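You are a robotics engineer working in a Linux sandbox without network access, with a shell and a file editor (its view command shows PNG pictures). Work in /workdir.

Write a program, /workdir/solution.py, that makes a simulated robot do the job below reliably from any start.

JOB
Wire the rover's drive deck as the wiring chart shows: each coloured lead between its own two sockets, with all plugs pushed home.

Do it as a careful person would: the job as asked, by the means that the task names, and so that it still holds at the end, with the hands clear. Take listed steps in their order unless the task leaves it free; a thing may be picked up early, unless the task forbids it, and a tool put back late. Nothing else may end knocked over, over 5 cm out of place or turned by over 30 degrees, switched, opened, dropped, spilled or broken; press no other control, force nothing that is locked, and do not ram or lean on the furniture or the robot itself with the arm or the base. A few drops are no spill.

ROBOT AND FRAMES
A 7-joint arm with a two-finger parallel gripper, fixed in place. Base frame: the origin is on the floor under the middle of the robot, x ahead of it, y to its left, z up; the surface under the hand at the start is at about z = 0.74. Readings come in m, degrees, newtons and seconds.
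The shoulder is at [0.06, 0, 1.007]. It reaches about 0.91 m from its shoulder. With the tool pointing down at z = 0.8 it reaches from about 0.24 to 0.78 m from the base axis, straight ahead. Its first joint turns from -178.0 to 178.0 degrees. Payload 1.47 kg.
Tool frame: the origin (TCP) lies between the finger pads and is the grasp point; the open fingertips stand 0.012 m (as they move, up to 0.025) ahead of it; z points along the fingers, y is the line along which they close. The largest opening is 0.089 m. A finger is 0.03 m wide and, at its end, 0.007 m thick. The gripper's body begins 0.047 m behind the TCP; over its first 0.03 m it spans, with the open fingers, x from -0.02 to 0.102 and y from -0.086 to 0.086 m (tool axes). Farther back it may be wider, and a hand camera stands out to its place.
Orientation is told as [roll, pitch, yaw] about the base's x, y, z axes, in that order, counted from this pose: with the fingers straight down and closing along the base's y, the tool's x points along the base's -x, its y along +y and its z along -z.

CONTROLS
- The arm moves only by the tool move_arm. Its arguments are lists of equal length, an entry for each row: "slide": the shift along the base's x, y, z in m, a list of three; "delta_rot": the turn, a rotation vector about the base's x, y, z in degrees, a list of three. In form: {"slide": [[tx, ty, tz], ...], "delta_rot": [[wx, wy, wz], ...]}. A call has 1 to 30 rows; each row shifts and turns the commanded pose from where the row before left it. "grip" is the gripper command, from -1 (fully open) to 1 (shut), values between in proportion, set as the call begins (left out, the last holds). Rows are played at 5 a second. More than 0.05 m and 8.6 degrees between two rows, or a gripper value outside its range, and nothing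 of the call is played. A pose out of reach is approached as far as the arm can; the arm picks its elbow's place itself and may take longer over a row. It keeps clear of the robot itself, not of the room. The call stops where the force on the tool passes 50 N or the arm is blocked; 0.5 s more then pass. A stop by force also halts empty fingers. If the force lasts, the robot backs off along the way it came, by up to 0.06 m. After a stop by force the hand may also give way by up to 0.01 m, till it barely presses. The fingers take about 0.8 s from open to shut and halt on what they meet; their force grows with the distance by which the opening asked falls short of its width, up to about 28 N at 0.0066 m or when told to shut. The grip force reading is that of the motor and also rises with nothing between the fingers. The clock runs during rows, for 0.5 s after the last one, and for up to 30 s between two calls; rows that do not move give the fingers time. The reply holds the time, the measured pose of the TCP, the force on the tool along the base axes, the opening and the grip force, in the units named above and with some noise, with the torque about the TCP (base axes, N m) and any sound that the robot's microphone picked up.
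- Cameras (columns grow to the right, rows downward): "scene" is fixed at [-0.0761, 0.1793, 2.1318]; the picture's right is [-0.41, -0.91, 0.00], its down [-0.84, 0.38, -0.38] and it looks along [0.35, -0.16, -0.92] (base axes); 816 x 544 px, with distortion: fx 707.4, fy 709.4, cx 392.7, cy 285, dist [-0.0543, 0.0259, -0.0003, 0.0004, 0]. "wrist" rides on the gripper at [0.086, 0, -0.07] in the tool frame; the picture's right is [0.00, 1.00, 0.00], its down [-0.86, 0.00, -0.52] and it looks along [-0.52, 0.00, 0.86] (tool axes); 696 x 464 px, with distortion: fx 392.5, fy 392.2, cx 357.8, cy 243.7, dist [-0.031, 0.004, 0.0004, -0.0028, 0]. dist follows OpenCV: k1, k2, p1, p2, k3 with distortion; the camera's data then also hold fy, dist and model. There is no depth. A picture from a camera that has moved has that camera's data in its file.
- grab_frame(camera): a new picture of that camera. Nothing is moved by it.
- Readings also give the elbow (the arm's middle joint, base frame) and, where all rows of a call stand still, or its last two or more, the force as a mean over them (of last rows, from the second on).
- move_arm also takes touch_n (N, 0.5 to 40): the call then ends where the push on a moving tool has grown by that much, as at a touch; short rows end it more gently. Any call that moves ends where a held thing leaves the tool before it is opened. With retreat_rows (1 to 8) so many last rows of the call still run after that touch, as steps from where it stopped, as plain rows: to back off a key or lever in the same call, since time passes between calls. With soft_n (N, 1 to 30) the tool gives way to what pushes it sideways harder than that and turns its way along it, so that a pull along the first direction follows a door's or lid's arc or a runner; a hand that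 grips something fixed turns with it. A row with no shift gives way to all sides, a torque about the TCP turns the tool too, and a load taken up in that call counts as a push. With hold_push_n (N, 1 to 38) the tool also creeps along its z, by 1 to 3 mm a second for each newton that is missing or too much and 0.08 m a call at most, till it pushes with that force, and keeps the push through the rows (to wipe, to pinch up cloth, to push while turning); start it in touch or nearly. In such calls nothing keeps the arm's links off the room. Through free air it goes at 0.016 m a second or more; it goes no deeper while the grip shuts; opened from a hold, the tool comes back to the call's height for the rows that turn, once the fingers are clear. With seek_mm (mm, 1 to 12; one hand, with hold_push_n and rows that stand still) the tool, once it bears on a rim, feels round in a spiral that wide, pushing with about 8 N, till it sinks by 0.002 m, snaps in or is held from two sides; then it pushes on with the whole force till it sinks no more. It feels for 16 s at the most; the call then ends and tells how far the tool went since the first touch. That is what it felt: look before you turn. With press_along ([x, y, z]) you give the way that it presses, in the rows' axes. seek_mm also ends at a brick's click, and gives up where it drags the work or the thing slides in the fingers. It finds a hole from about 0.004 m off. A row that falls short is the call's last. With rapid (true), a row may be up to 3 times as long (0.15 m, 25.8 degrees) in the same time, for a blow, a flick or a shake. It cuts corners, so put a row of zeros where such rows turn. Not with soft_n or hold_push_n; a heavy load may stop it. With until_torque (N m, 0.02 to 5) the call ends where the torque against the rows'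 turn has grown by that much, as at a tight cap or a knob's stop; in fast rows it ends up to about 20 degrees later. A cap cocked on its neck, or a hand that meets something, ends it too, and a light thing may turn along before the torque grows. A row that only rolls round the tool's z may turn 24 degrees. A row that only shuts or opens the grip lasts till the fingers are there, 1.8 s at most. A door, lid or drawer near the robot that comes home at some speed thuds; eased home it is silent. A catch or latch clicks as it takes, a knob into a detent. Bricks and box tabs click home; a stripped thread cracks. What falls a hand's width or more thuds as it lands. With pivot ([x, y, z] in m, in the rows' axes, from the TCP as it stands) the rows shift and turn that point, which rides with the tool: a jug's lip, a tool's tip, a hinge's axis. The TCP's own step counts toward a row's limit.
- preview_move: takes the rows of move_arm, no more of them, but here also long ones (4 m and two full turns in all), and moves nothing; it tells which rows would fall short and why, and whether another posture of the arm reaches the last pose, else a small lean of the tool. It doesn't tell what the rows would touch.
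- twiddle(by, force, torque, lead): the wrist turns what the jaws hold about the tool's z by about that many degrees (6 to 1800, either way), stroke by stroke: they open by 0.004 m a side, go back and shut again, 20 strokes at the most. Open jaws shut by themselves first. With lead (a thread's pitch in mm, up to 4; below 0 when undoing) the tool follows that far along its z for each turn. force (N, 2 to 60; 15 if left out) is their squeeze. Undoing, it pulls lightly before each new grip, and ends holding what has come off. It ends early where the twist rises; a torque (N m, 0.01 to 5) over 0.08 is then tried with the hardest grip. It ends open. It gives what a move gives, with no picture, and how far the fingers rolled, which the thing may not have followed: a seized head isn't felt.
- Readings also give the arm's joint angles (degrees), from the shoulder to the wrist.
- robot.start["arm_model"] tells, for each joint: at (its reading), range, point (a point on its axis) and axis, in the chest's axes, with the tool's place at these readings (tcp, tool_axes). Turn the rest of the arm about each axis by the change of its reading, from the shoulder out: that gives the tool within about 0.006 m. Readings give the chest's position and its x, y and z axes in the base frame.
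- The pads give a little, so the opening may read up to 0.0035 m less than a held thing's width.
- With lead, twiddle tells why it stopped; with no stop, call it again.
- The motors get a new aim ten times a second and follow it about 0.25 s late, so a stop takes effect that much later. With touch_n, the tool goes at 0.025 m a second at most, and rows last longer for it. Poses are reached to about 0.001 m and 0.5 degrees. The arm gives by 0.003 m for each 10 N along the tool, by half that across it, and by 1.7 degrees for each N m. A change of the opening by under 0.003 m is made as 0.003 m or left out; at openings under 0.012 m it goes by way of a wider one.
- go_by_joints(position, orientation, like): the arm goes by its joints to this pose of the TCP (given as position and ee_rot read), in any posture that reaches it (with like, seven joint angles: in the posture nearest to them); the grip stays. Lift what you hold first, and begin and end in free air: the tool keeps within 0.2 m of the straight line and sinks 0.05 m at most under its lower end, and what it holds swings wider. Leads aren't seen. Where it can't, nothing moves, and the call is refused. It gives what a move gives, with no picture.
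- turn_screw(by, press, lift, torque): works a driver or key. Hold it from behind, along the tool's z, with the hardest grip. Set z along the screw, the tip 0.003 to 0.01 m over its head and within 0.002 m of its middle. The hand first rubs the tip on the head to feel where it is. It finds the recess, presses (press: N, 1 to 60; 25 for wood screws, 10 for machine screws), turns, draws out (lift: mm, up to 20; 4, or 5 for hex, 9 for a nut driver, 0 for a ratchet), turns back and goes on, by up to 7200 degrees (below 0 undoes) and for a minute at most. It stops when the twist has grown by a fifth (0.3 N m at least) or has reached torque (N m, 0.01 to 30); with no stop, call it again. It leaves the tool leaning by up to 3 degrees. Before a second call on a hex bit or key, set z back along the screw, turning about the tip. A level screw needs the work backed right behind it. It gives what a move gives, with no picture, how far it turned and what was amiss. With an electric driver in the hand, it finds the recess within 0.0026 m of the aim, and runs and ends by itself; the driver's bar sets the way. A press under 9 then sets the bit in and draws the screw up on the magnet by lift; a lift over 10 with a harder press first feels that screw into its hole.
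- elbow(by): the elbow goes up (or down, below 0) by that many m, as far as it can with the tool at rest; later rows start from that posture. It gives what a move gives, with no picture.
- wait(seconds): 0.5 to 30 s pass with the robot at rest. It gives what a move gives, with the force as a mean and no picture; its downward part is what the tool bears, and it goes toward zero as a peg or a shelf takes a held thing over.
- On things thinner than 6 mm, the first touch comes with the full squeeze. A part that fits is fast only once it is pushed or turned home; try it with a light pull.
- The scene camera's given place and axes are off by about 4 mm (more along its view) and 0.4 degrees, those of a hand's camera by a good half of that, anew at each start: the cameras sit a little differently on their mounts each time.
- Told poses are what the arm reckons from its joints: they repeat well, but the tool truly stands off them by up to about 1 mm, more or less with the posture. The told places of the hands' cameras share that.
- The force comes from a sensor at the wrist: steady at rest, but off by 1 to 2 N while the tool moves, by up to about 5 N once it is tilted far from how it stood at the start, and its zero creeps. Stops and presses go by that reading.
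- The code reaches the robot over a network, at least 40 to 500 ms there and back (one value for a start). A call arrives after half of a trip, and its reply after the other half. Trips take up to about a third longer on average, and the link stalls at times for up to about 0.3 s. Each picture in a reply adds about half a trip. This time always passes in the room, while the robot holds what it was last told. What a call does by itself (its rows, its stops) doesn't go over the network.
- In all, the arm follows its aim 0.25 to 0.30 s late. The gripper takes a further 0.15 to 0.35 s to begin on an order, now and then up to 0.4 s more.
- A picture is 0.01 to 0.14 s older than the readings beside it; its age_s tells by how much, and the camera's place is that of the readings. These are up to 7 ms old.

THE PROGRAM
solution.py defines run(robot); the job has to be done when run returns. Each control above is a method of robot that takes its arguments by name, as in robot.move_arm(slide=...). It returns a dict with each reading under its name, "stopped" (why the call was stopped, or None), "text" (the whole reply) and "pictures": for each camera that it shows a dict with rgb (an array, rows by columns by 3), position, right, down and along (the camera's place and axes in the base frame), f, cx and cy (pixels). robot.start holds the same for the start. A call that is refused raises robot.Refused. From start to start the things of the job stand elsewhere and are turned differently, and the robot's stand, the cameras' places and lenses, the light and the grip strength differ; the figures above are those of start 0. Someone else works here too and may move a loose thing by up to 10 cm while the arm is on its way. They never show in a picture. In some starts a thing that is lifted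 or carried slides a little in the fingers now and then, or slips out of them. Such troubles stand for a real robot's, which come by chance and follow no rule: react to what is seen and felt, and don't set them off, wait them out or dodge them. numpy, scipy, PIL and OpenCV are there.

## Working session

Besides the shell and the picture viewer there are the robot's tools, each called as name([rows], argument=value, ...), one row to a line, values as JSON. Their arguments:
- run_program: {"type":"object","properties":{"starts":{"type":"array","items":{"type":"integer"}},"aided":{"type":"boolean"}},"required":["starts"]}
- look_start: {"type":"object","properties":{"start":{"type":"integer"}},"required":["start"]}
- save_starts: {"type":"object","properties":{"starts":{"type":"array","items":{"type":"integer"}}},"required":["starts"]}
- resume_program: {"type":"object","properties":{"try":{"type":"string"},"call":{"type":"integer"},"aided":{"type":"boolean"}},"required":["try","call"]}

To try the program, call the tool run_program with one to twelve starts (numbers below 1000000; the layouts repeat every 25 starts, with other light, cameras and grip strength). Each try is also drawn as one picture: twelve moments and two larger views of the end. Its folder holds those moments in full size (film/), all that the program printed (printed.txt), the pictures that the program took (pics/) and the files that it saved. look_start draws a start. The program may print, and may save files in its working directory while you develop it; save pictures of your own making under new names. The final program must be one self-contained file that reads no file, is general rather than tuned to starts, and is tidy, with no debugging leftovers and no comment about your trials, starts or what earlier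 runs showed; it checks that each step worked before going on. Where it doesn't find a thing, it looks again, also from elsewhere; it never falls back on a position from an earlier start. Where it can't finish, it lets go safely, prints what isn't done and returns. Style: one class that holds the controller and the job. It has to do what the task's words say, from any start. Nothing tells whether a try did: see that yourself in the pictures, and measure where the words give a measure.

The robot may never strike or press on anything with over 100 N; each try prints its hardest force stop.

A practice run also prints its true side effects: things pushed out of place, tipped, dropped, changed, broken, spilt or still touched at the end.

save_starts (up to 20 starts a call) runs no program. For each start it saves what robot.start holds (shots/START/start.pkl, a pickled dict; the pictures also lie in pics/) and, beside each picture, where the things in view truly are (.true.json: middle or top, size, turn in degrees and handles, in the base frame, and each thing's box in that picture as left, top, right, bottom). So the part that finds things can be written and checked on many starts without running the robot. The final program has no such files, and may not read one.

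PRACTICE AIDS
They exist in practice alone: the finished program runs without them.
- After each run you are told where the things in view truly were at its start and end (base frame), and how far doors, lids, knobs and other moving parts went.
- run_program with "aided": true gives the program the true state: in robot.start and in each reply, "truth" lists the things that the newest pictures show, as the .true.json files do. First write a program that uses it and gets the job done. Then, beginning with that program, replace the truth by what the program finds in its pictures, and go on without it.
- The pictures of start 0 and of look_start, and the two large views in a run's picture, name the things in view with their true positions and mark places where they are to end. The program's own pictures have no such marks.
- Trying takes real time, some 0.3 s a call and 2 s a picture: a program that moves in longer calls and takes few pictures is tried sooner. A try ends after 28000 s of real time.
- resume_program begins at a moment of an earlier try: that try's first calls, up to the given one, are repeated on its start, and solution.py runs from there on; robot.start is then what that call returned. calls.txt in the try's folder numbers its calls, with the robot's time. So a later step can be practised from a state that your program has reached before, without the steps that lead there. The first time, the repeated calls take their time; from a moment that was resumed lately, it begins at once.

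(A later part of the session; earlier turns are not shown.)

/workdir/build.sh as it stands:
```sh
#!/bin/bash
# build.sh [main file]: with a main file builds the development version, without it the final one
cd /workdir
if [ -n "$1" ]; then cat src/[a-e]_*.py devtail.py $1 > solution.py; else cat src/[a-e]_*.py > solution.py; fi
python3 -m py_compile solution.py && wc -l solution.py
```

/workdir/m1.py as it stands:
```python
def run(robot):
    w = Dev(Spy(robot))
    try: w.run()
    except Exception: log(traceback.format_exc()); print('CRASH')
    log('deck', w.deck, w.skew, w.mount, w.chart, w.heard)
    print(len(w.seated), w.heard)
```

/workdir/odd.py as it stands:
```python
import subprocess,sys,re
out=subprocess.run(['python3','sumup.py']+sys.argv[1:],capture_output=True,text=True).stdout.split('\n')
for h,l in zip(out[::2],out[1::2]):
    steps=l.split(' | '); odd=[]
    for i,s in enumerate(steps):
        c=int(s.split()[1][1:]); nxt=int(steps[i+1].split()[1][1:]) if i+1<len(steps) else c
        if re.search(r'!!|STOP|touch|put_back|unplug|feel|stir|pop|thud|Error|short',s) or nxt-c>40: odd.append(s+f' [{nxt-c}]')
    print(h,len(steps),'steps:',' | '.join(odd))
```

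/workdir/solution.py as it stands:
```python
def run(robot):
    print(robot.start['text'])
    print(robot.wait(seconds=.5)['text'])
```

resume_program(try="038_start144", call=124)

```text
start 144: the program ran to its end; ended at 231 s after 1 calls; force stops 0; side effects: drive green lead b is still touched; picture: runs/040_start144/film.png
truly, at the start (base frame, m): red lead middle [0.549, 0.349, 0.744]; red plug middle [0.413, 0.354, 0.748], turned -92.0 degrees; red plug middle [0.686, 0.344, 0.748], turned -92.0 degrees; yellow lead middle [0.569, -0.385, 0.744]; yellow plug middle [0.438, -0.348, 0.748], turned -106.0 degrees; yellow plug middle [0.701, -0.422, 0.748], turned -106.0 degrees; blue lead middle [0.551, 0.422, 0.744]; blue plug middle [0.417, 0.397, 0.748], turned -79.0 degrees; blue plug middle [0.685, 0.447, 0.748], turned -79.0 degrees; white lead middle [0.515, 0.256, 0.744]; white plug middle [0.378, 0.258, 0.748], turned -91.0 degrees; white plug middle [0.651, 0.255, 0.748], turned -91.0 degrees; green lead middle [0.461, -0.209, 0.744]; green plug middle [0.326, -0.191, 0.748], turned -98.0 degrees; green plug middle [0.597, -0.227, 0.748], turned -98.0 degrees; orange lead middle [0.481, 0.301, 0.744]
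truly, at the end (base frame, m): red lead middle [0.531, 0.154, 0.804]; red plug middle [0.566, 0.272, 0.753], turned 158.0 degrees; red plug middle [0.515, 0.063, 0.787], turned 175.0 degrees; yellow lead middle [0.569, -0.385, 0.744]; yellow plug middle [0.438, -0.345, 0.748], turned -109.0 degrees; yellow plug middle [0.701, -0.422, 0.748], turned -106.0 degrees; blue lead middle [0.55, 0.426, 0.744]; blue plug middle [0.415, 0.418, 0.748], turned -91.0 degrees; blue plug middle [0.685, 0.447, 0.748], turned -79.0 degrees; white lead middle [0.479, -0.161, 0.802]; white plug middle [0.515, -0.077, 0.786], turned 140.0 degrees; white plug middle [0.479, -0.279, 0.752], turned -163.0 degrees; green lead middle [0.499, 0.149, 0.803]; green plug middle [0.467, 0.261, 0.753], turned 169.0 degrees; green plug middle [0.475, 0.064, 0.786], turned 146.0 degrees; orange lead middle [0.482, 0.292, 0.744]
t: 229.9
position: [0.464, 0.0483, 0.8025]
ee_rot: [-0.4, -36.9, 56.6]
force: [1.2, -1.4, -0.2]
mean force: [-1.69, -1.6, 12.32]
moment: [0.17, 0.07, 0.12]
opening: 0.016
grip_force: 28.6
joint angles: [-37.2, 3.6, 35.5, 149.5, 78.9, 29.2, 49.6]
elbow: [0.1271, -0.0131, 1.2969]
joints allow a turn about the tool's z of: [120.0, -220.0]
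the tool went since the first touch: [-0.0024, -0.0025, -0.0105]
chest position: [0.0, -0.0001, 1.0071]
chest axes: [[1.0, 0.0, 0.0], [0.0, 1.0, 0.0], [0.0, 0.0, 1.0]]
heard: snap
stopped in row 3: it sank and bears again, or is held from two sides; the commanded pose is now the measured one
t: 231.1
position: [0.464, 0.0483, 0.8025]
ee_rot: [-0.4, -36.9, 56.6]
force: [0.6, -1.4, -0.3]
mean force: [0.67, -1.54, -0.18]
moment: [0.19, 0.05, 0.12]
opening: 0.016
grip_force: 27.8
joint angles: [-37.2, 3.6, 35.6, 149.5, 78.9, 29.2, 49.6]
elbow: [0.1271, -0.0131, 1.2969]
chest position: [-0.0001, -0.0001, 1.0071]
chest axes: [[1.0, 0.0, 0.0], [0.0, 1.0, 0.0], [0.0, 0.0, 1.0]]
```

resume_program(try="038_start144", call=266)

```text
start 144: the program ran to its end; ended at 473 s after 1 calls; force stops 0; side effects: drive purple lead b is still touched; picture: runs/041_start144/film.png
truly, at the start (base frame, m): red lead middle [0.549, 0.349, 0.744]; red plug middle [0.413, 0.354, 0.748], turned -92.0 degrees; red plug middle [0.686, 0.344, 0.748], turned -92.0 degrees; yellow lead middle [0.569, -0.385, 0.744]; yellow plug middle [0.438, -0.348, 0.748], turned -106.0 degrees; yellow plug middle [0.701, -0.422, 0.748], turned -106.0 degrees; blue lead middle [0.551, 0.422, 0.744]; blue plug middle [0.417, 0.397, 0.748], turned -79.0 degrees; blue plug middle [0.685, 0.447, 0.748], turned -79.0 degrees; white lead middle [0.515, 0.256, 0.744]; white plug middle [0.378, 0.258, 0.748], turned -91.0 degrees; white plug middle [0.651, 0.255, 0.748], turned -91.0 degrees; green lead middle [0.461, -0.209, 0.744]; green plug middle [0.326, -0.191, 0.748], turned -98.0 degrees; green plug middle [0.597, -0.227, 0.748], turned -98.0 degrees; orange lead middle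 [0.481, 0.301, 0.744]
truly, at the end (base frame, m): red lead middle [0.532, 0.153, 0.79]; red plug middle [0.565, 0.276, 0.75], turned 161.0 degrees; red plug middle [0.515, 0.064, 0.787], turned 175.0 degrees; yellow lead middle [0.53, 0.11, 0.805]; yellow plug middle [0.571, 0.226, 0.753], turned 155.0 degrees; yellow plug middle [0.515, 0.017, 0.786], turned -176.0 degrees; blue lead middle [0.528, -0.12, 0.812]; blue plug middle [0.582, -0.223, 0.754], turned 44.0 degrees; blue plug middle [0.515, -0.03, 0.786], turned -5.0 degrees; white lead middle [0.48, -0.163, 0.798]; white plug middle [0.515, -0.077, 0.786], turned 140.0 degrees; white plug middle [0.478, -0.283, 0.751], turned -165.0 degrees; green lead middle [0.499, 0.148, 0.801]; green plug middle [0.469, 0.261, 0.751], turned 130.0 degrees; green plug middle [0.475, 0.064, 0.786], turned 146.0 degrees; orange lead middle [0.439, 0.101, 0.796]
t: 471.7
position: [0.3932, -0.0251, 0.8049]
ee_rot: [0.3, -34.0, 45.0]
force: [3.8, -0.1, -1.5]
mean force: [-2.34, -1.89, 12.87]
moment: [0.19, -0.11, 0.06]
opening: 0.016
grip_force: 28.6
joint angles: [41.7, -18.9, -56.5, 165.0, 58.9, 16.0, 63.3]
elbow: [0.0391, -0.0781, 1.2939]
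joints allow a turn about the tool's z of: [120.0, -330.0]
the tool went since the first touch: [-0.0043, -0.0024, -0.0109]
chest position: [-0.0001, -0.0001, 1.0071]
chest axes: [[1.0, 0.0, 0.0], [0.0, 1.0, -0.0001], [0.0, 0.0001, 1.0]]
heard: snap
stopped in row 3: it sank and bears again, or is held from two sides; the commanded pose is now the measured one
t: 472.9
position: [0.3931, -0.0251, 0.8048]
ee_rot: [0.3, -34.0, 45.1]
force: [3.2, 0.2, -1.2]
mean force: [3.15, 0.22, -1.19]
moment: [0.2, -0.06, 0.07]
opening: 0.016
grip_force: 27.9
joint angles: [41.8, -19.0, -56.6, 165.0, 59.0, 16.0, 63.2]
elbow: [0.0392, -0.0779, 1.2931]
chest position: [0.0, -0.0001, 1.0071]
chest axes: [[1.0, 0.0, -0.0001], [0.0, 1.0, 0.0], [0.0001, 0.0, 1.0]]
```

```bash
cd /workdir && ./build.sh && cmp solution.py old/final_b.py && ./build.sh m1.py
```

```text
1444 solution.py
1530 solution.py
```

run_program(starts=[150,151,152,153,154,155,156,157,158,159,160,174], aided=false)

```text
start 150: the program ran to its end; ended at 1035 s after 496 calls; force stops 0; side effects: none; picture: runs/042_start150/film.png
truly, at the start (base frame, m): red lead middle [0.419, 0.299, 0.744]; red plug middle [0.283, 0.282, 0.748], turned -83.0 degrees; red plug middle [0.555, 0.316, 0.748], turned -83.0 degrees; yellow lead middle [0.437, -0.398, 0.744]; yellow plug middle [0.3, -0.401, 0.748], turned -89.0 degrees; yellow plug middle [0.573, -0.396, 0.748], turned -89.0 degrees; blue lead middle [0.362, 0.364, 0.744]; blue plug middle [0.225, 0.362, 0.748], turned -89.0 degrees; blue plug middle [0.499, 0.366, 0.748], turned -89.0 degrees; white lead middle [0.481, 0.17, 0.744]; white plug middle [0.346, 0.154, 0.748], turned -84.0 degrees; white plug middle [0.617, 0.186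, 0.748], turned -83.0 degrees; green lead middle [0.375, -0.265, 0.744]; green plug middle [0.244, -0.236, 0.748], turned -110.0 degrees; green plug middle [0.512, -0.266, 0.748], turned -87.0 degrees; orange lead middle [0.407, 0.23, 0.744]
truly, at the end (base frame, m): red lead middle [0.415, 0.069, 0.857]; red plug middle [0.415, 0.014, 0.786], turned -12.0 degrees; red plug middle [0.405, 0.105, 0.786], turned -1.0 degrees; yellow lead middle [0.437, -0.025, 0.848]; yellow plug middle [0.483, -0.062, 0.786], turned 88.0 degrees; yellow plug middle [0.415, -0.033, 0.786], turned -168.0 degrees; blue lead middle [0.368, -0.144, 0.844]; blue plug middle [0.415, -0.08, 0.786], turned -178.0 degrees; blue plug middle [0.306, -0.172, 0.787], turned 131.0 degrees; white lead middle [0.441, -0.166, 0.857]; white plug middle [0.483, -0.172, 0.786], turned 38.0 degrees; white plug middle [0.415, -0.127, 0.787], turned -36.0 degrees; green lead middle [0.433, 0.041, 0.857]; green plug middle [0.483, 0.048, 0.786], turned 126.0 degrees; green plug middle [0.375, 0.014, 0.786], turned 152.0 degrees; orange lead middle [0.325, -0.001, 0.853]
16 of 16 plugs are home.
16 {'snap': 16, 'pop': 0}

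start 151: the program ran to its end; ended at 990 s after 487 calls; force stops 0; side effects: none; picture: runs/042_start151/film.png
truly, at the start (base frame, m): red lead middle [0.45, 0.234, 0.744]; red plug middle [0.313, 0.231, 0.748], turned -89.0 degrees; red plug middle [0.586, 0.237, 0.748], turned -89.0 degrees; yellow lead middle [0.458, -0.448, 0.744]; yellow plug middle [0.323, -0.427, 0.748], turned -99.0 degrees; yellow plug middle [0.593, -0.469, 0.748], turned -99.0 degrees; blue lead middle [0.391, 0.277, 0.744]; blue plug middle [0.528, 0.281, 0.748], turned -88.0 degrees; white lead middle [0.457, 0.127, 0.744]; white plug middle [0.322, 0.152, 0.748], turned -100.0 degrees; white plug middle [0.592, 0.109, 0.748], turned -93.0 degrees; green lead middle [0.387, -0.327, 0.744]; green plug middle [0.253, -0.299, 0.748], turned -102.0 degrees; green plug middle [0.521, -0.354, 0.748], turned -102.0 degrees; orange lead middle [0.368, 0.121, 0.744]; orange plug middle [0.231, 0.111, 0.748], turned -88.0 degrees
truly, at the end (base frame, m): red lead middle [0.413, 0.02, 0.857]; red plug middle [0.405, 0.055, 0.786], turned -172.0 degrees; red plug middle [0.415, -0.036, 0.786], turned 175.0 degrees; yellow lead middle [0.443, -0.074, 0.851]; yellow plug middle [0.415, -0.083, 0.786], turned 2.0 degrees; yellow plug middle [0.483, -0.112, 0.786], turned -105.0 degrees; blue lead middle [0.364, -0.194, 0.845]; blue plug middle [0.307, -0.222, 0.786], turned -132.0 degrees; blue plug middle [0.415, -0.13, 0.786], turned -33.0 degrees; white lead middle [0.438, -0.216, 0.857]; white plug middle [0.483, -0.222, 0.786], turned 45.0 degrees; white plug middle [0.415, -0.177, 0.786], turned -41.0 degrees; green lead middle [0.428, -0.003, 0.855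]; green plug middle [0.483, -0.002, 0.786], turned 119.0 degrees; green plug middle [0.375, -0.036, 0.786], turned -171.0 degrees; orange lead middle [0.331, -0.042, 0.857]
16 of 16 plugs are home.
16 {'snap': 16, 'pop': 0}

start 152: the program ran to its end; ended at 877 s after 479 calls; force stops 0; side effects: none; picture: runs/042_start152/film.png
truly, at the start (base frame, m): red lead middle [0.469, 0.252, 0.744]; red plug middle [0.334, 0.275, 0.748], turned -100.0 degrees; red plug middle [0.603, 0.229, 0.748], turned -100.0 degrees; yellow lead middle [0.522, -0.328, 0.744]; yellow plug middle [0.386, -0.314, 0.748], turned -96.0 degrees; yellow plug middle [0.658, -0.341, 0.748], turned -96.0 degrees; blue lead middle [0.414, 0.332, 0.744]; blue plug middle [0.282, 0.365, 0.748], turned -104.0 degrees; blue plug middle [0.547, 0.298, 0.748], turned -104.0 degrees; white lead middle [0.436, 0.128, 0.744]; white plug middle [0.3, 0.147, 0.748], turned -98.0 degrees; white plug middle [0.571, 0.11, 0.748], turned -98.0 degrees; green lead middle [0.362, -0.309, 0.744]; green plug middle [0.225, -0.314, 0.748], turned -88.0 degrees; green plug middle [0.498, -0.305, 0.748], turned -88.0 degrees; orange lead middle [0.37, 0.197, 0.744]
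truly, at the end (base frame, m): red lead middle [0.415, 0.023, 0.855]; red plug middle [0.405, 0.055, 0.786], turned -172.0 degrees; red plug middle [0.415, -0.036, 0.786], turned 175.0 degrees; yellow lead middle [0.442, -0.074, 0.852]; yellow plug middle [0.482, -0.112, 0.787], turned 75.0 degrees; yellow plug middle [0.415, -0.083, 0.786], turned 167.0 degrees; blue lead middle [0.368, -0.189, 0.85]; blue plug middle [0.307, -0.222, 0.786], turned -42.0 degrees; blue plug middle [0.415, -0.13, 0.786], turned 9.0 degrees; white lead middle [0.442, -0.216, 0.858]; white plug middle [0.414, -0.177, 0.787], turned 137.0 degrees; white plug middle [0.484, -0.222, 0.787], turned 152.0 degrees; green lead middle [0.433, -0.001, 0.852]; green plug middle [0.375, -0.036, 0.786], turned -35.0 degrees; green plug middle [0.483, -0.002, 0.786], turned -151.0 degrees; orange lead middle [0.346, -0.03, 0.857]
16 of 16 plugs are home.
16 {'snap': 16, 'pop': 0}

start 153: the program ran to its end; ended at 831 s after 514 calls; force stops 0; side effects: none; picture: runs/042_start153/film.png
truly, at the start (base frame, m): red lead middle [0.518, 0.17, 0.744]; red plug middle [0.382, 0.173, 0.748], turned -91.0 degrees; red plug middle [0.655, 0.167, 0.748], turned -91.0 degrees; yellow lead middle [0.487, -0.501, 0.744]; yellow plug middle [0.351, -0.485, 0.748], turned -97.0 degrees; yellow plug middle [0.623, -0.517, 0.748], turned -97.0 degrees; blue lead middle [0.525, 0.222, 0.744]; blue plug middle [0.389, 0.224, 0.748], turned -91.0 degrees; blue plug middle [0.662, 0.224, 0.748], turned -89.0 degrees; white lead middle [0.431, 0.105, 0.744]; white plug middle [0.294, 0.098, 0.748], turned -87.0 degrees; white plug middle [0.567, 0.113, 0.748], turned -87.0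 degrees; green lead middle [0.405, -0.397, 0.744]; green plug middle [0.269, -0.397, 0.748], turned -90.0 degrees; green plug middle [0.542, -0.397, 0.748], turned -90.0 degrees; orange lead middle [0.434, 0.188, 0.744]
truly, at the end (base frame, m): red lead middle [0.448, -0.029, 0.856]; red plug middle [0.465, -0.086, 0.786], turned 33.0 degrees; red plug middle [0.455, 0.006, 0.787], turned 0.0 degrees; yellow lead middle [0.493, -0.122, 0.849]; yellow plug middle [0.533, -0.162, 0.786], turned 42.0 degrees; yellow plug middle [0.465, -0.133, 0.786], turned 178.0 degrees; blue lead middle [0.411, -0.235, 0.851]; blue plug middle [0.357, -0.272, 0.786], turned -85.0 degrees; blue plug middle [0.465, -0.18, 0.786], turned -40.0 degrees; white lead middle [0.504, -0.261, 0.859]; white plug middle [0.533, -0.272, 0.786], turned 16.0 degrees; white plug middle [0.465, -0.227, 0.786], turned 0.0 degrees; green lead middle [0.48, -0.053, 0.855]; green plug middle [0.533, -0.052, 0.786], turned 113.0 degrees; green plug middle [0.425, -0.087, 0.787], turned -179.0 degrees; orange lead middle [0.388, -0.093, 0.812]
16 of 16 plugs are home.
16 {'snap': 16, 'pop': 0}

start 154: the program ran to its end; ended at 1021 s after 580 calls; force stops 0; side effects: none; picture: runs/042_start154/film.png
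truly, at the start (base frame, m): red lead middle [0.409, 0.212, 0.744]; red plug middle [0.273, 0.21, 0.748], turned -89.0 degrees; red plug middle [0.546, 0.214, 0.748], turned -89.0 degrees; yellow lead middle [0.464, -0.415, 0.744]; yellow plug middle [0.327, -0.416, 0.748], turned -90.0 degrees; yellow plug middle [0.601, -0.415, 0.748], turned -90.0 degrees; blue lead middle [0.387, 0.297, 0.744]; blue plug middle [0.252, 0.283, 0.748], turned -84.0 degrees; blue plug middle [0.524, 0.311, 0.748], turned -84.0 degrees; white lead middle [0.391, 0.069, 0.744]; white plug middle [0.254, 0.075, 0.748], turned -92.0 degrees; white plug middle [0.527, 0.064, 0.748], turned -92.0 degrees; green lead middle [0.448, -0.367, 0.744]; green plug middle [0.311, -0.371, 0.748], turned -90.0 degrees; green plug middle [0.584, -0.358, 0.748], turned -86.0 degrees; orange lead middle [0.385, 0.151, 0.744]
truly, at the end (base frame, m): red lead middle [0.419, -0.034, 0.857]; red plug middle [0.405, 0.005, 0.786], turned -166.0 degrees; red plug middle [0.415, -0.086, 0.786], turned 168.0 degrees; yellow lead middle [0.442, -0.123, 0.849]; yellow plug middle [0.483, -0.162, 0.786], turned 69.0 degrees; yellow plug middle [0.415, -0.133, 0.786], turned 175.0 degrees; blue lead middle [0.368, -0.239, 0.851]; blue plug middle [0.415, -0.18, 0.786], turned -162.0 degrees; blue plug middle [0.307, -0.272, 0.786], turned 135.0 degrees; white lead middle [0.444, -0.266, 0.858]; white plug middle [0.415, -0.227, 0.786], turned 147.0 degrees; white plug middle [0.483, -0.272, 0.786], turned -139.0 degrees; green lead middle [0.431, -0.056, 0.855]; green plug middle [0.483, -0.052, 0.786], turned 113.0 degrees; green plug middle [0.375, -0.087, 0.787], turned 179.0 degrees; orange lead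 middle [0.325, -0.096, 0.854]
16 of 16 plugs are home.
16 {'snap': 16, 'pop': 0}

start 155: the program ran to its end; ended at 831 s after 505 calls; force stops 0; side effects: none; picture: runs/042_start155/film.png
truly, at the start (base frame, m): red lead middle [0.478, 0.344, 0.744]; red plug middle [0.341, 0.35, 0.748], turned -93.0 degrees; red plug middle [0.614, 0.338, 0.748], turned -93.0 degrees; yellow lead middle [0.469, -0.349, 0.744]; yellow plug middle [0.332, -0.354, 0.748], turned -88.0 degrees; yellow plug middle [0.605, -0.345, 0.748], turned -88.0 degrees; blue lead middle [0.49, 0.455, 0.744]; blue plug middle [0.355, 0.435, 0.748], turned -82.0 degrees; blue plug middle [0.626, 0.474, 0.748], turned -82.0 degrees; white lead middle [0.503, 0.22, 0.744]; white plug middle [0.367, 0.209, 0.748], turned -85.0 degrees; white plug middle [0.639, 0.232, 0.748], turned -85.0 degrees; green lead middle [0.562, -0.25, 0.744]; green plug middle [0.43, -0.212, 0.748], turned -106.0 degrees; green plug middle [0.694, -0.287, 0.748], turned -103.0 degrees; orange lead middle [0.568, 0.248, 0.744]
truly, at the end (base frame, m): red lead middle [0.481, 0.11, 0.816]; red plug middle [0.515, 0.064, 0.786], turned -4.0 degrees; red plug middle [0.505, 0.154, 0.787], turned 94.0 degrees; yellow lead middle [0.541, 0.029, 0.848]; yellow plug middle [0.583, -0.012, 0.786], turned 44.0 degrees; yellow plug middle [0.515, 0.017, 0.786], turned -177.0 degrees; blue lead middle [0.474, -0.09, 0.847]; blue plug middle [0.407, -0.122, 0.786], turned -48.0 degrees; blue plug middle [0.515, -0.03, 0.786], turned 55.0 degrees; white lead middle [0.54, -0.117, 0.856]; white plug middle [0.583, -0.122, 0.786], turned 33.0 degrees; white plug middle [0.515, -0.077,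 0.786], turned -41.0 degrees; green lead middle [0.517, 0.111, 0.821]; green plug middle [0.583, 0.098, 0.786], turned 145.0 degrees; green plug middle [0.475, 0.064, 0.786], turned 146.0 degrees; orange lead middle [0.458, 0.083, 0.821]
16 of 16 plugs are home.
16 {'snap': 16, 'pop': 0}

start 156: the program ran to its end; ended at 1030 s after 515 calls; force stops 0; side effects: none; picture: runs/042_start156/film.png
truly, at the start (base frame, m): red lead middle [0.493, 0.299, 0.744]; red plug middle [0.357, 0.294, 0.748], turned -88.0 degrees; red plug middle [0.63, 0.305, 0.748], turned -88.0 degrees; yellow lead middle [0.551, -0.409, 0.744]; yellow plug middle [0.417, -0.436, 0.748], turned -79.0 degrees; yellow plug middle [0.685, -0.382, 0.748], turned -79.0 degrees; blue lead middle [0.6, 0.33, 0.744]; blue plug middle [0.466, 0.355, 0.748], turned -101.0 degrees; blue plug middle [0.735, 0.305, 0.748], turned -101.0 degrees; white lead middle [0.554, 0.185, 0.744]; white plug middle [0.418, 0.181, 0.748], turned -85.0 degrees; white plug middle [0.691, 0.179, 0.748], turned -94.0 degrees; green lead middle [0.51, -0.266, 0.744]; green plug middle [0.374, -0.271, 0.748], turned -88.0 degrees; green plug middle [0.647, -0.262, 0.748], turned -88.0 degrees; orange lead middle [0.469, 0.221, 0.744]
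truly, at the end (base frame, m): red lead middle [0.519, 0.067, 0.857]; red plug middle [0.515, 0.014, 0.787], turned -11.0 degrees; red plug middle [0.505, 0.105, 0.786], turned 14.0 degrees; yellow lead middle [0.544, -0.021, 0.847]; yellow plug middle [0.583, -0.062, 0.786], turned 39.0 degrees; yellow plug middle [0.515, -0.033, 0.786], turned 177.0 degrees; blue lead middle [0.468, -0.145, 0.845]; blue plug middle [0.407, -0.172, 0.786], turned -130.0 degrees; blue plug middle [0.515, -0.08, 0.787], turned -11.0 degrees; white lead middle [0.542, -0.171, 0.855]; white plug middle [0.583, -0.173, 0.787], turned 12.0 degrees; white plug middle [0.515, -0.127, 0.786], turned -32.0 degrees; green lead middle [0.537, 0.035, 0.856]; green plug middle [0.475, 0.014, 0.786], turned -28.0 degrees; green plug middle [0.583, 0.048, 0.786], turned -39.0 degrees; orange lead middle [0.442, 0.021, 0.854]
16 of 16 plugs are home.
16 {'snap': 16, 'pop': 0}

start 157: the program ran to its end; ended at 996 s after 582 calls; force stops 0; side effects: none; picture: runs/042_start157/film.png
truly, at the start (base frame, m): red lead middle [0.606, 0.334, 0.744]; red plug middle [0.47, 0.32, 0.748], turned -84.0 degrees; red plug middle [0.742, 0.348, 0.748], turned -84.0 degrees; yellow lead middle [0.657, -0.376, 0.744]; yellow plug middle [0.525, -0.411, 0.748], turned -76.0 degrees; yellow plug middle [0.788, -0.336, 0.748], turned -73.0 degrees; blue lead middle [0.528, 0.37, 0.744]; blue plug middle [0.392, 0.368, 0.748], turned -89.0 degrees; blue plug middle [0.665, 0.372, 0.748], turned -89.0 degrees; white lead middle [0.547, 0.2, 0.744]; white plug middle [0.41, 0.201, 0.748], turned -90.0 degrees; white plug middle [0.683, 0.199, 0.748], turned -90.0 degrees;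 green lead middle [0.535, -0.273, 0.744]; green plug middle [0.399, -0.255, 0.748], turned -97.0 degrees; green plug middle [0.67, -0.291, 0.748], turned -97.0 degrees; orange lead middle [0.614, 0.225, 0.744]
truly, at the end (base frame, m): red lead middle [0.575, 0.067, 0.853]; red plug middle [0.555, 0.106, 0.787], turned 177.0 degrees; red plug middle [0.565, 0.014, 0.786], turned 167.0 degrees; yellow lead middle [0.594, -0.02, 0.846]; yellow plug middle [0.633, -0.063, 0.787], turned 25.0 degrees; yellow plug middle [0.565, -0.033, 0.786], turned 178.0 degrees; blue lead middle [0.516, -0.14, 0.849]; blue plug middle [0.457, -0.172, 0.786], turned -38.0 degrees; blue plug middle [0.565, -0.08, 0.786], turned -10.0 degrees; white lead middle [0.596, -0.167, 0.856]; white plug middle [0.565, -0.127, 0.787], turned 150.0 degrees; white plug middle [0.633, -0.172, 0.786], turned 179.0 degrees; green lead middle [0.588, 0.031, 0.856]; green plug middle [0.633, 0.049, 0.787], turned 169.0 degrees; green plug middle [0.525, 0.014, 0.786], turned 153.0 degrees; orange lead middle [0.495, 0.025, 0.85]
16 of 16 plugs are home.
16 {'snap': 16, 'pop': 0}

start 158: the program ran to its end; ended at 880 s after 479 calls; force stops 0; side effects: none; picture: runs/042_start158/film.png
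truly, at the start (base frame, m): red lead middle [0.516, 0.308, 0.744]; red plug middle [0.38, 0.301, 0.748], turned -87.0 degrees; red plug middle [0.653, 0.314, 0.748], turned -87.0 degrees; yellow lead middle [0.598, -0.418, 0.744]; yellow plug middle [0.461, -0.419, 0.748], turned -89.0 degrees; yellow plug middle [0.735, -0.416, 0.748], turned -89.0 degrees; blue lead middle [0.471, 0.381, 0.744]; blue plug middle [0.336, 0.367, 0.748], turned -84.0 degrees; blue plug middle [0.607, 0.396, 0.748], turned -84.0 degrees; white lead middle [0.507, 0.182, 0.744]; white plug middle [0.371, 0.193, 0.748], turned -94.0 degrees; white plug middle [0.643, 0.172, 0.748], turned -94.0 degrees; green lead middle [0.572, -0.261, 0.744]; green plug middle [0.435, -0.262, 0.748], turned -89.0 degrees; green plug middle [0.708, -0.259, 0.748], turned -89.0 degrees; orange lead middle [0.472, 0.252, 0.744]
truly, at the end (base frame, m): red lead middle [0.514, 0.071, 0.856]; red plug middle [0.505, 0.106, 0.787], turned 177.0 degrees; red plug middle [0.515, 0.014, 0.786], turned 171.0 degrees; yellow lead middle [0.543, -0.021, 0.847]; yellow plug middle [0.583, -0.062, 0.786], turned 39.0 degrees; yellow plug middle [0.515, -0.033, 0.786], turned 177.0 degrees; blue lead middle [0.473, -0.142, 0.846]; blue plug middle [0.515, -0.08, 0.786], turned -131.0 degrees; blue plug middle [0.407, -0.173, 0.787], turned 139.0 degrees; white lead middle [0.545, -0.169, 0.856]; white plug middle [0.515, -0.127, 0.786], turned 148.0 degrees; white plug middle [0.583, -0.172, 0.786], turned -169.0 degrees; green lead middle [0.534, 0.048, 0.853]; green plug middle [0.583, 0.048, 0.786], turned 50.0 degrees; green plug middle [0.475, 0.014, 0.786], turned 139.0 degrees; orange lead middle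 [0.437, 0.015, 0.857]
16 of 16 plugs are home.
16 {'snap': 16, 'pop': 0}

start 159: the program ran to its end; ended at 1086 s after 531 calls; force stops 0; side effects: none; picture: runs/042_start159/film.png
truly, at the start (base frame, m): red lead middle [0.402, 0.246, 0.744]; red plug middle [0.265, 0.24, 0.748], turned -88.0 degrees; red plug middle [0.539, 0.252, 0.748], turned -88.0 degrees; yellow lead middle [0.489, -0.424, 0.744]; yellow plug middle [0.353, -0.431, 0.748], turned -87.0 degrees; yellow plug middle [0.626, -0.417, 0.748], turned -87.0 degrees; blue lead middle [0.479, 0.274, 0.744]; blue plug middle [0.616, 0.269, 0.748], turned -92.0 degrees; white lead middle [0.385, 0.141, 0.744]; white plug middle [0.25, 0.16, 0.748], turned -98.0 degrees; white plug middle [0.521, 0.123, 0.748], turned -98.0 degrees; green lead middle [0.512, -0.338, 0.744]; green plug middle [0.38, -0.37, 0.748], turned -81.0 degrees; green plug middle [0.643, -0.301, 0.748], turned -77.0 degrees; orange lead middle [0.369, 0.199, 0.744]; orange plug middle [0.233, 0.202, 0.748], turned -92.0 degrees
truly, at the end (base frame, m): red lead middle [0.416, 0.022, 0.854]; red plug middle [0.415, -0.036, 0.786], turned -4.0 degrees; red plug middle [0.405, 0.055, 0.786], turned 9.0 degrees; yellow lead middle [0.443, -0.074, 0.85]; yellow plug middle [0.415, -0.083, 0.786], turned 2.0 degrees; yellow plug middle [0.483, -0.112, 0.786], turned -105.0 degrees; blue lead middle [0.369, -0.189, 0.85]; blue plug middle [0.415, -0.13, 0.786], turned 175.0 degrees; blue plug middle [0.307, -0.222, 0.786], turned 139.0 degrees; white lead middle [0.44, -0.217, 0.856]; white plug middle [0.415, -0.176, 0.787], turned 138.0 degrees; white plug middle [0.483, -0.222, 0.786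], turned -132.0 degrees; green lead middle [0.437, -0.001, 0.851]; green plug middle [0.483, -0.002, 0.786], turned 31.0 degrees; green plug middle [0.375, -0.036, 0.786], turned 145.0 degrees; orange lead middle [0.322, -0.056, 0.85]
16 of 16 plugs are home.
16 {'snap': 16, 'pop': 0}

start 160: the program ran to its end; ended at 1732 s after 859 calls; force stops 0; side effects: none; picture: runs/042_start160/film.png
truly, at the start (base frame, m): red lead middle [0.534, 0.334, 0.744]; red plug middle [0.398, 0.316, 0.748], turned -83.0 degrees; red plug middle [0.669, 0.351, 0.748], turned -83.0 degrees; yellow lead middle [0.538, -0.353, 0.744]; yellow plug middle [0.402, -0.368, 0.748], turned -87.0 degrees; yellow plug middle [0.674, -0.335, 0.748], turned -83.0 degrees; blue lead middle [0.422, 0.393, 0.744]; blue plug middle [0.285, 0.395, 0.748], turned -91.0 degrees; blue plug middle [0.559, 0.391, 0.748], turned -91.0 degrees; white lead middle [0.44, 0.188, 0.744]; white plug middle [0.303, 0.194, 0.748], turned -93.0 degrees; white plug middle [0.577, 0.182, 0.748], turned -93.0 degrees; green lead middle [0.453, -0.295, 0.744]; green plug middle [0.317, -0.306, 0.748], turned -86.0 degrees; green plug middle [0.59, -0.284, 0.748], turned -86.0 degrees; orange lead middle [0.534, 0.244, 0.744]
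truly, at the end (base frame, m): red lead middle [0.464, 0.069, 0.857]; red plug middle [0.465, 0.014, 0.786], turned -11.0 degrees; red plug middle [0.455, 0.105, 0.786], turned -4.0 degrees; yellow lead middle [0.492, -0.023, 0.851]; yellow plug middle [0.465, -0.033, 0.786], turned 9.0 degrees; yellow plug middle [0.533, -0.062, 0.786], turned -142.0 degrees; blue lead middle [0.425, -0.143, 0.844]; blue plug middle [0.465, -0.08, 0.786], turned -132.0 degrees; blue plug middle [0.356, -0.173, 0.787], turned 137.0 degrees; white lead middle [0.492, -0.166, 0.856]; white plug middle [0.465, -0.127, 0.787], turned 149.0 degrees; white plug middle [0.533, -0.172, 0.786], turned -153.0 degrees; green lead middle [0.485, 0.034, 0.857]; green plug middle [0.425, 0.014, 0.787], turned -42.0 degrees; green plug middle [0.533, 0.048, 0.786], turned -53.0 degrees; orange lead middle [0.405, -0.024, 0.779]
15 of 16 plugs are home.
The orange lead is not in socket RR: the plug is out of reach.
15 {'snap': 20, 'pop': 5}

start 174: the program ran to its end; ended at 873 s after 525 calls; force stops 0; side effects: none; picture: runs/042_start174/film.png
truly, at the start (base frame, m): red lead middle [0.536, 0.37, 0.744]; red plug middle [0.401, 0.39, 0.748], turned -98.0 degrees; red plug middle [0.671, 0.35, 0.748], turned -98.0 degrees; yellow lead middle [0.413, -0.299, 0.746]; yellow plug middle [0.277, -0.314, 0.748], turned -87.0 degrees; yellow plug middle [0.549, -0.281, 0.748], turned -84.0 degrees; blue lead middle [0.501, 0.425, 0.744]; blue plug middle [0.365, 0.442, 0.748], turned -97.0 degrees; blue plug middle [0.636, 0.408, 0.748], turned -97.0 degrees; white lead middle [0.414, 0.258, 0.744]; white plug middle [0.277, 0.25, 0.748], turned -86.0 degrees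; white plug middle [0.55, 0.267, 0.748], turned -86.0 degrees; green lead middle [0.424, -0.162, 0.744]; green plug middle [0.287, -0.155, 0.748], turned -93.0 degrees; green plug middle [0.561, -0.169, 0.748], turned -93.0 degrees; orange lead middle [0.43, 0.317, 0.744]
truly, at the end (base frame, m): red lead middle [0.491, 0.166, 0.834]; red plug middle [0.455, 0.205, 0.786], turned -168.0 degrees; red plug middle [0.465, 0.114, 0.787], turned 166.0 degrees; yellow lead middle [0.491, 0.076, 0.85]; yellow plug middle [0.533, 0.038, 0.786], turned 78.0 degrees; yellow plug middle [0.465, 0.067, 0.786], turned 176.0 degrees; blue lead middle [0.419, -0.037, 0.851]; blue plug middle [0.357, -0.072, 0.786], turned -27.0 degrees; blue plug middle [0.465, 0.02, 0.787], turned 19.0 degrees; white lead middle [0.492, -0.068, 0.856]; white plug middle [0.465, -0.027, 0.786], turned 145.0 degrees; white plug middle [0.533, -0.072, 0.786], turned -128.0 degrees; green lead middle [0.472, 0.162, 0.836]; green plug middle [0.425, 0.114, 0.786], turned 4.0 degrees; green plug middle [0.533, 0.148, 0.786], turned -73.0 degrees; orange lead middle [0.407, 0.131, 0.831]
16 of 16 plugs are home.
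16 {'snap': 16, 'pop': 0}
```

```bash
cd /workdir && python3 odd.py 042 | cut -c1-1500
```

```text
== 042_start150 t 1034 16 steps: 
== 042_start151 t 990 16 steps: 
== 042_start152 t 876 16 steps: 
== 042_start153 t 831 16 steps: 
== 042_start154 t 1020 17 steps: gre c46 >5 rock_home feel_tip sw17 rock_home snap(c89) [52] | pur c276 >RM snap [51] | ora c352 >RR snap [43] | gre c424 touch(c461) !!take:fingers did not close on the plug(c464,p72) [40]
== 042_start155 t 830 16 steps: gre c364 >LR snap [55]
== 042_start156 t 1030 17 steps: gre c355 touch(c392) !!take:fingers did not close on the plug(c395,p65) [40]
== 042_start157 t 996 19 steps: ora c299 >RR rock_home stir rock_home stir !!plug_in:plug did not go home(c343,p53) [44] | ora c343 >RR rock_home stir rock_home stir !!plug_in:plug did not go home(c372,p54) [29] | ora c372 put_back put_back touch(c395) >RR snap [52] | gre c449 touch(c460) !!take:fingers did not close on the plug(c463,p68) [14]
== 042_start158 t 879 16 steps: 
== 042_start159 t 1085 18 steps: pur c224 !!take:e was no room to take the plug(c242,p40) [18] | gre c373 touch(c410) !!take:fingers did not close on the plug(c413,p67) [40]
== 042_start160 t 1732 42 steps: ora c314 >RR rock_home stir rock_home stir !!plug_in:plug did not go home(c357,p54) [43] | ora c357 >RR rock_home stir rock_home stir !!plug_in:plug did not go home(c388,p55) [31] | ora c388 put_back touch(c391) !!take:plug is out of reach(c402,p58) [14] | ora c402 !!take:plug is out of reach(c412,p61) [10] | ora c412 !!take:plug is out of reach(c422,p64) [10] | ora c422 unplug pop(c430) >6 rock_home snap(c439) [23] | ora c445 !!take:plug is out of reach(c452,p68) [7] | ora c452 !!take:plug is out of reach(c465,p72) [13] | gre c493 touch(c517) !!take:fingers did not close on the plug(c520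,p81) [27] | ora c634 !!take:plug is out of reach(c641,p100) [7] | ora c641 unplug pop(c647) >6 rock_home snap(c657) touch(c662) [24] | ora c665 !!take:plug is out of reach(c670,p103) [5] | ora c670 !!take:plug is out of reach(c677,p105) [7] | ora c677 !!take:plug is out of reach(c684,p107) [7] | ora c684 unplug pop(c690) >6 snap touch(c704) [23] | ora c707 !!take:plug is out of reach(c711,p110) [4] | ora c711 !!take:plug is out of reach(c717,p112) [6] | ora c717 !!take:plug is out of reach(c723,p114) [6] | ora c723 unplug pop(c730) >6 sw13 rock_home stir !!stir:hand did not get where it was going(c754,p115) !!set_in:hand did not get where it was going(c754,p115) !!plug_in:hand did not get where it was going(c756,p115) [33] | ora c770 !!find_plugs:oose plug was found(c781,p122) !!take:oose plug was found(c781,p122) [11] | ora c781 !!find_plugs:oose plug was fo
== 042_start174 t 872 16 steps: ora c327 touch(c340) touch(c353) >RR snap [51]
```

```bash
cd /workdir && grep -n "wire_end \[orange\]" runs/042_start160/log.txt | head -40; grep -n "!!" runs/042_start160/log.txt | grep wire_end
```

```text
192:wire_end [orange] call 165
374:wire_end [orange] call 314
431:wire_end [orange] call 357
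475:wire_end [orange] call 388
497:wire_end [orange] call 403
513:wire_end [orange] call 413
529:wire_end [orange] call 423
560:wire_end [orange] call 445
573:wire_end [orange] call 453
801:wire_end [orange] call 634
814:wire_end [orange] call 642
846:wire_end [orange] call 665
857:wire_end [orange] call 671
869:wire_end [orange] call 678
881:wire_end [orange] call 685
911:wire_end [orange] call 707
921:wire_end [orange] call 712
932:wire_end [orange] call 718
943:wire_end [orange] call 724
988:wire_end [orange] call 756
1010:wire_end [orange] call 770
1027:wire_end [orange] call 782
1044:wire_end [orange] call 794
1061:wire_end [orange] call 806
1093:wire_end [orange] call 829
1107:wire_end [orange] call 838
1122:wire_end [orange] call 848
430:wire_end !! the plug did not go home
474:wire_end !! the plug did not go home
496:wire_end !! the plug is out of reach
512:wire_end !! the plug is out of reach
528:wire_end !! the plug is out of reach
572:wire_end !! the plug is out of reach
591:wire_end !! the plug is out of reach
656:wire_end !! the fingers did not close on the plug
813:wire_end !! the plug is out of reach
856:wire_end !! the plug is out of reach
868:wire_end !! the plug is out of reach
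880:wire_end !! the plug is out of reach
920:wire_end !! the plug is out of reach
931:wire_end !! the plug is out of reach
942:wire_end !! the plug is out of reach
987:wire_end !! the hand did not get where it was going
1026:wire_end !! no loose plug was found
1043:wire_end !! no loose plug was found
1060:wire_end !! no loose plug was found
1106:wire_end !! the plug is out of reach
1121:wire_end !! the plug is out of reach
1136:wire_end !! the plug is out of reach
```

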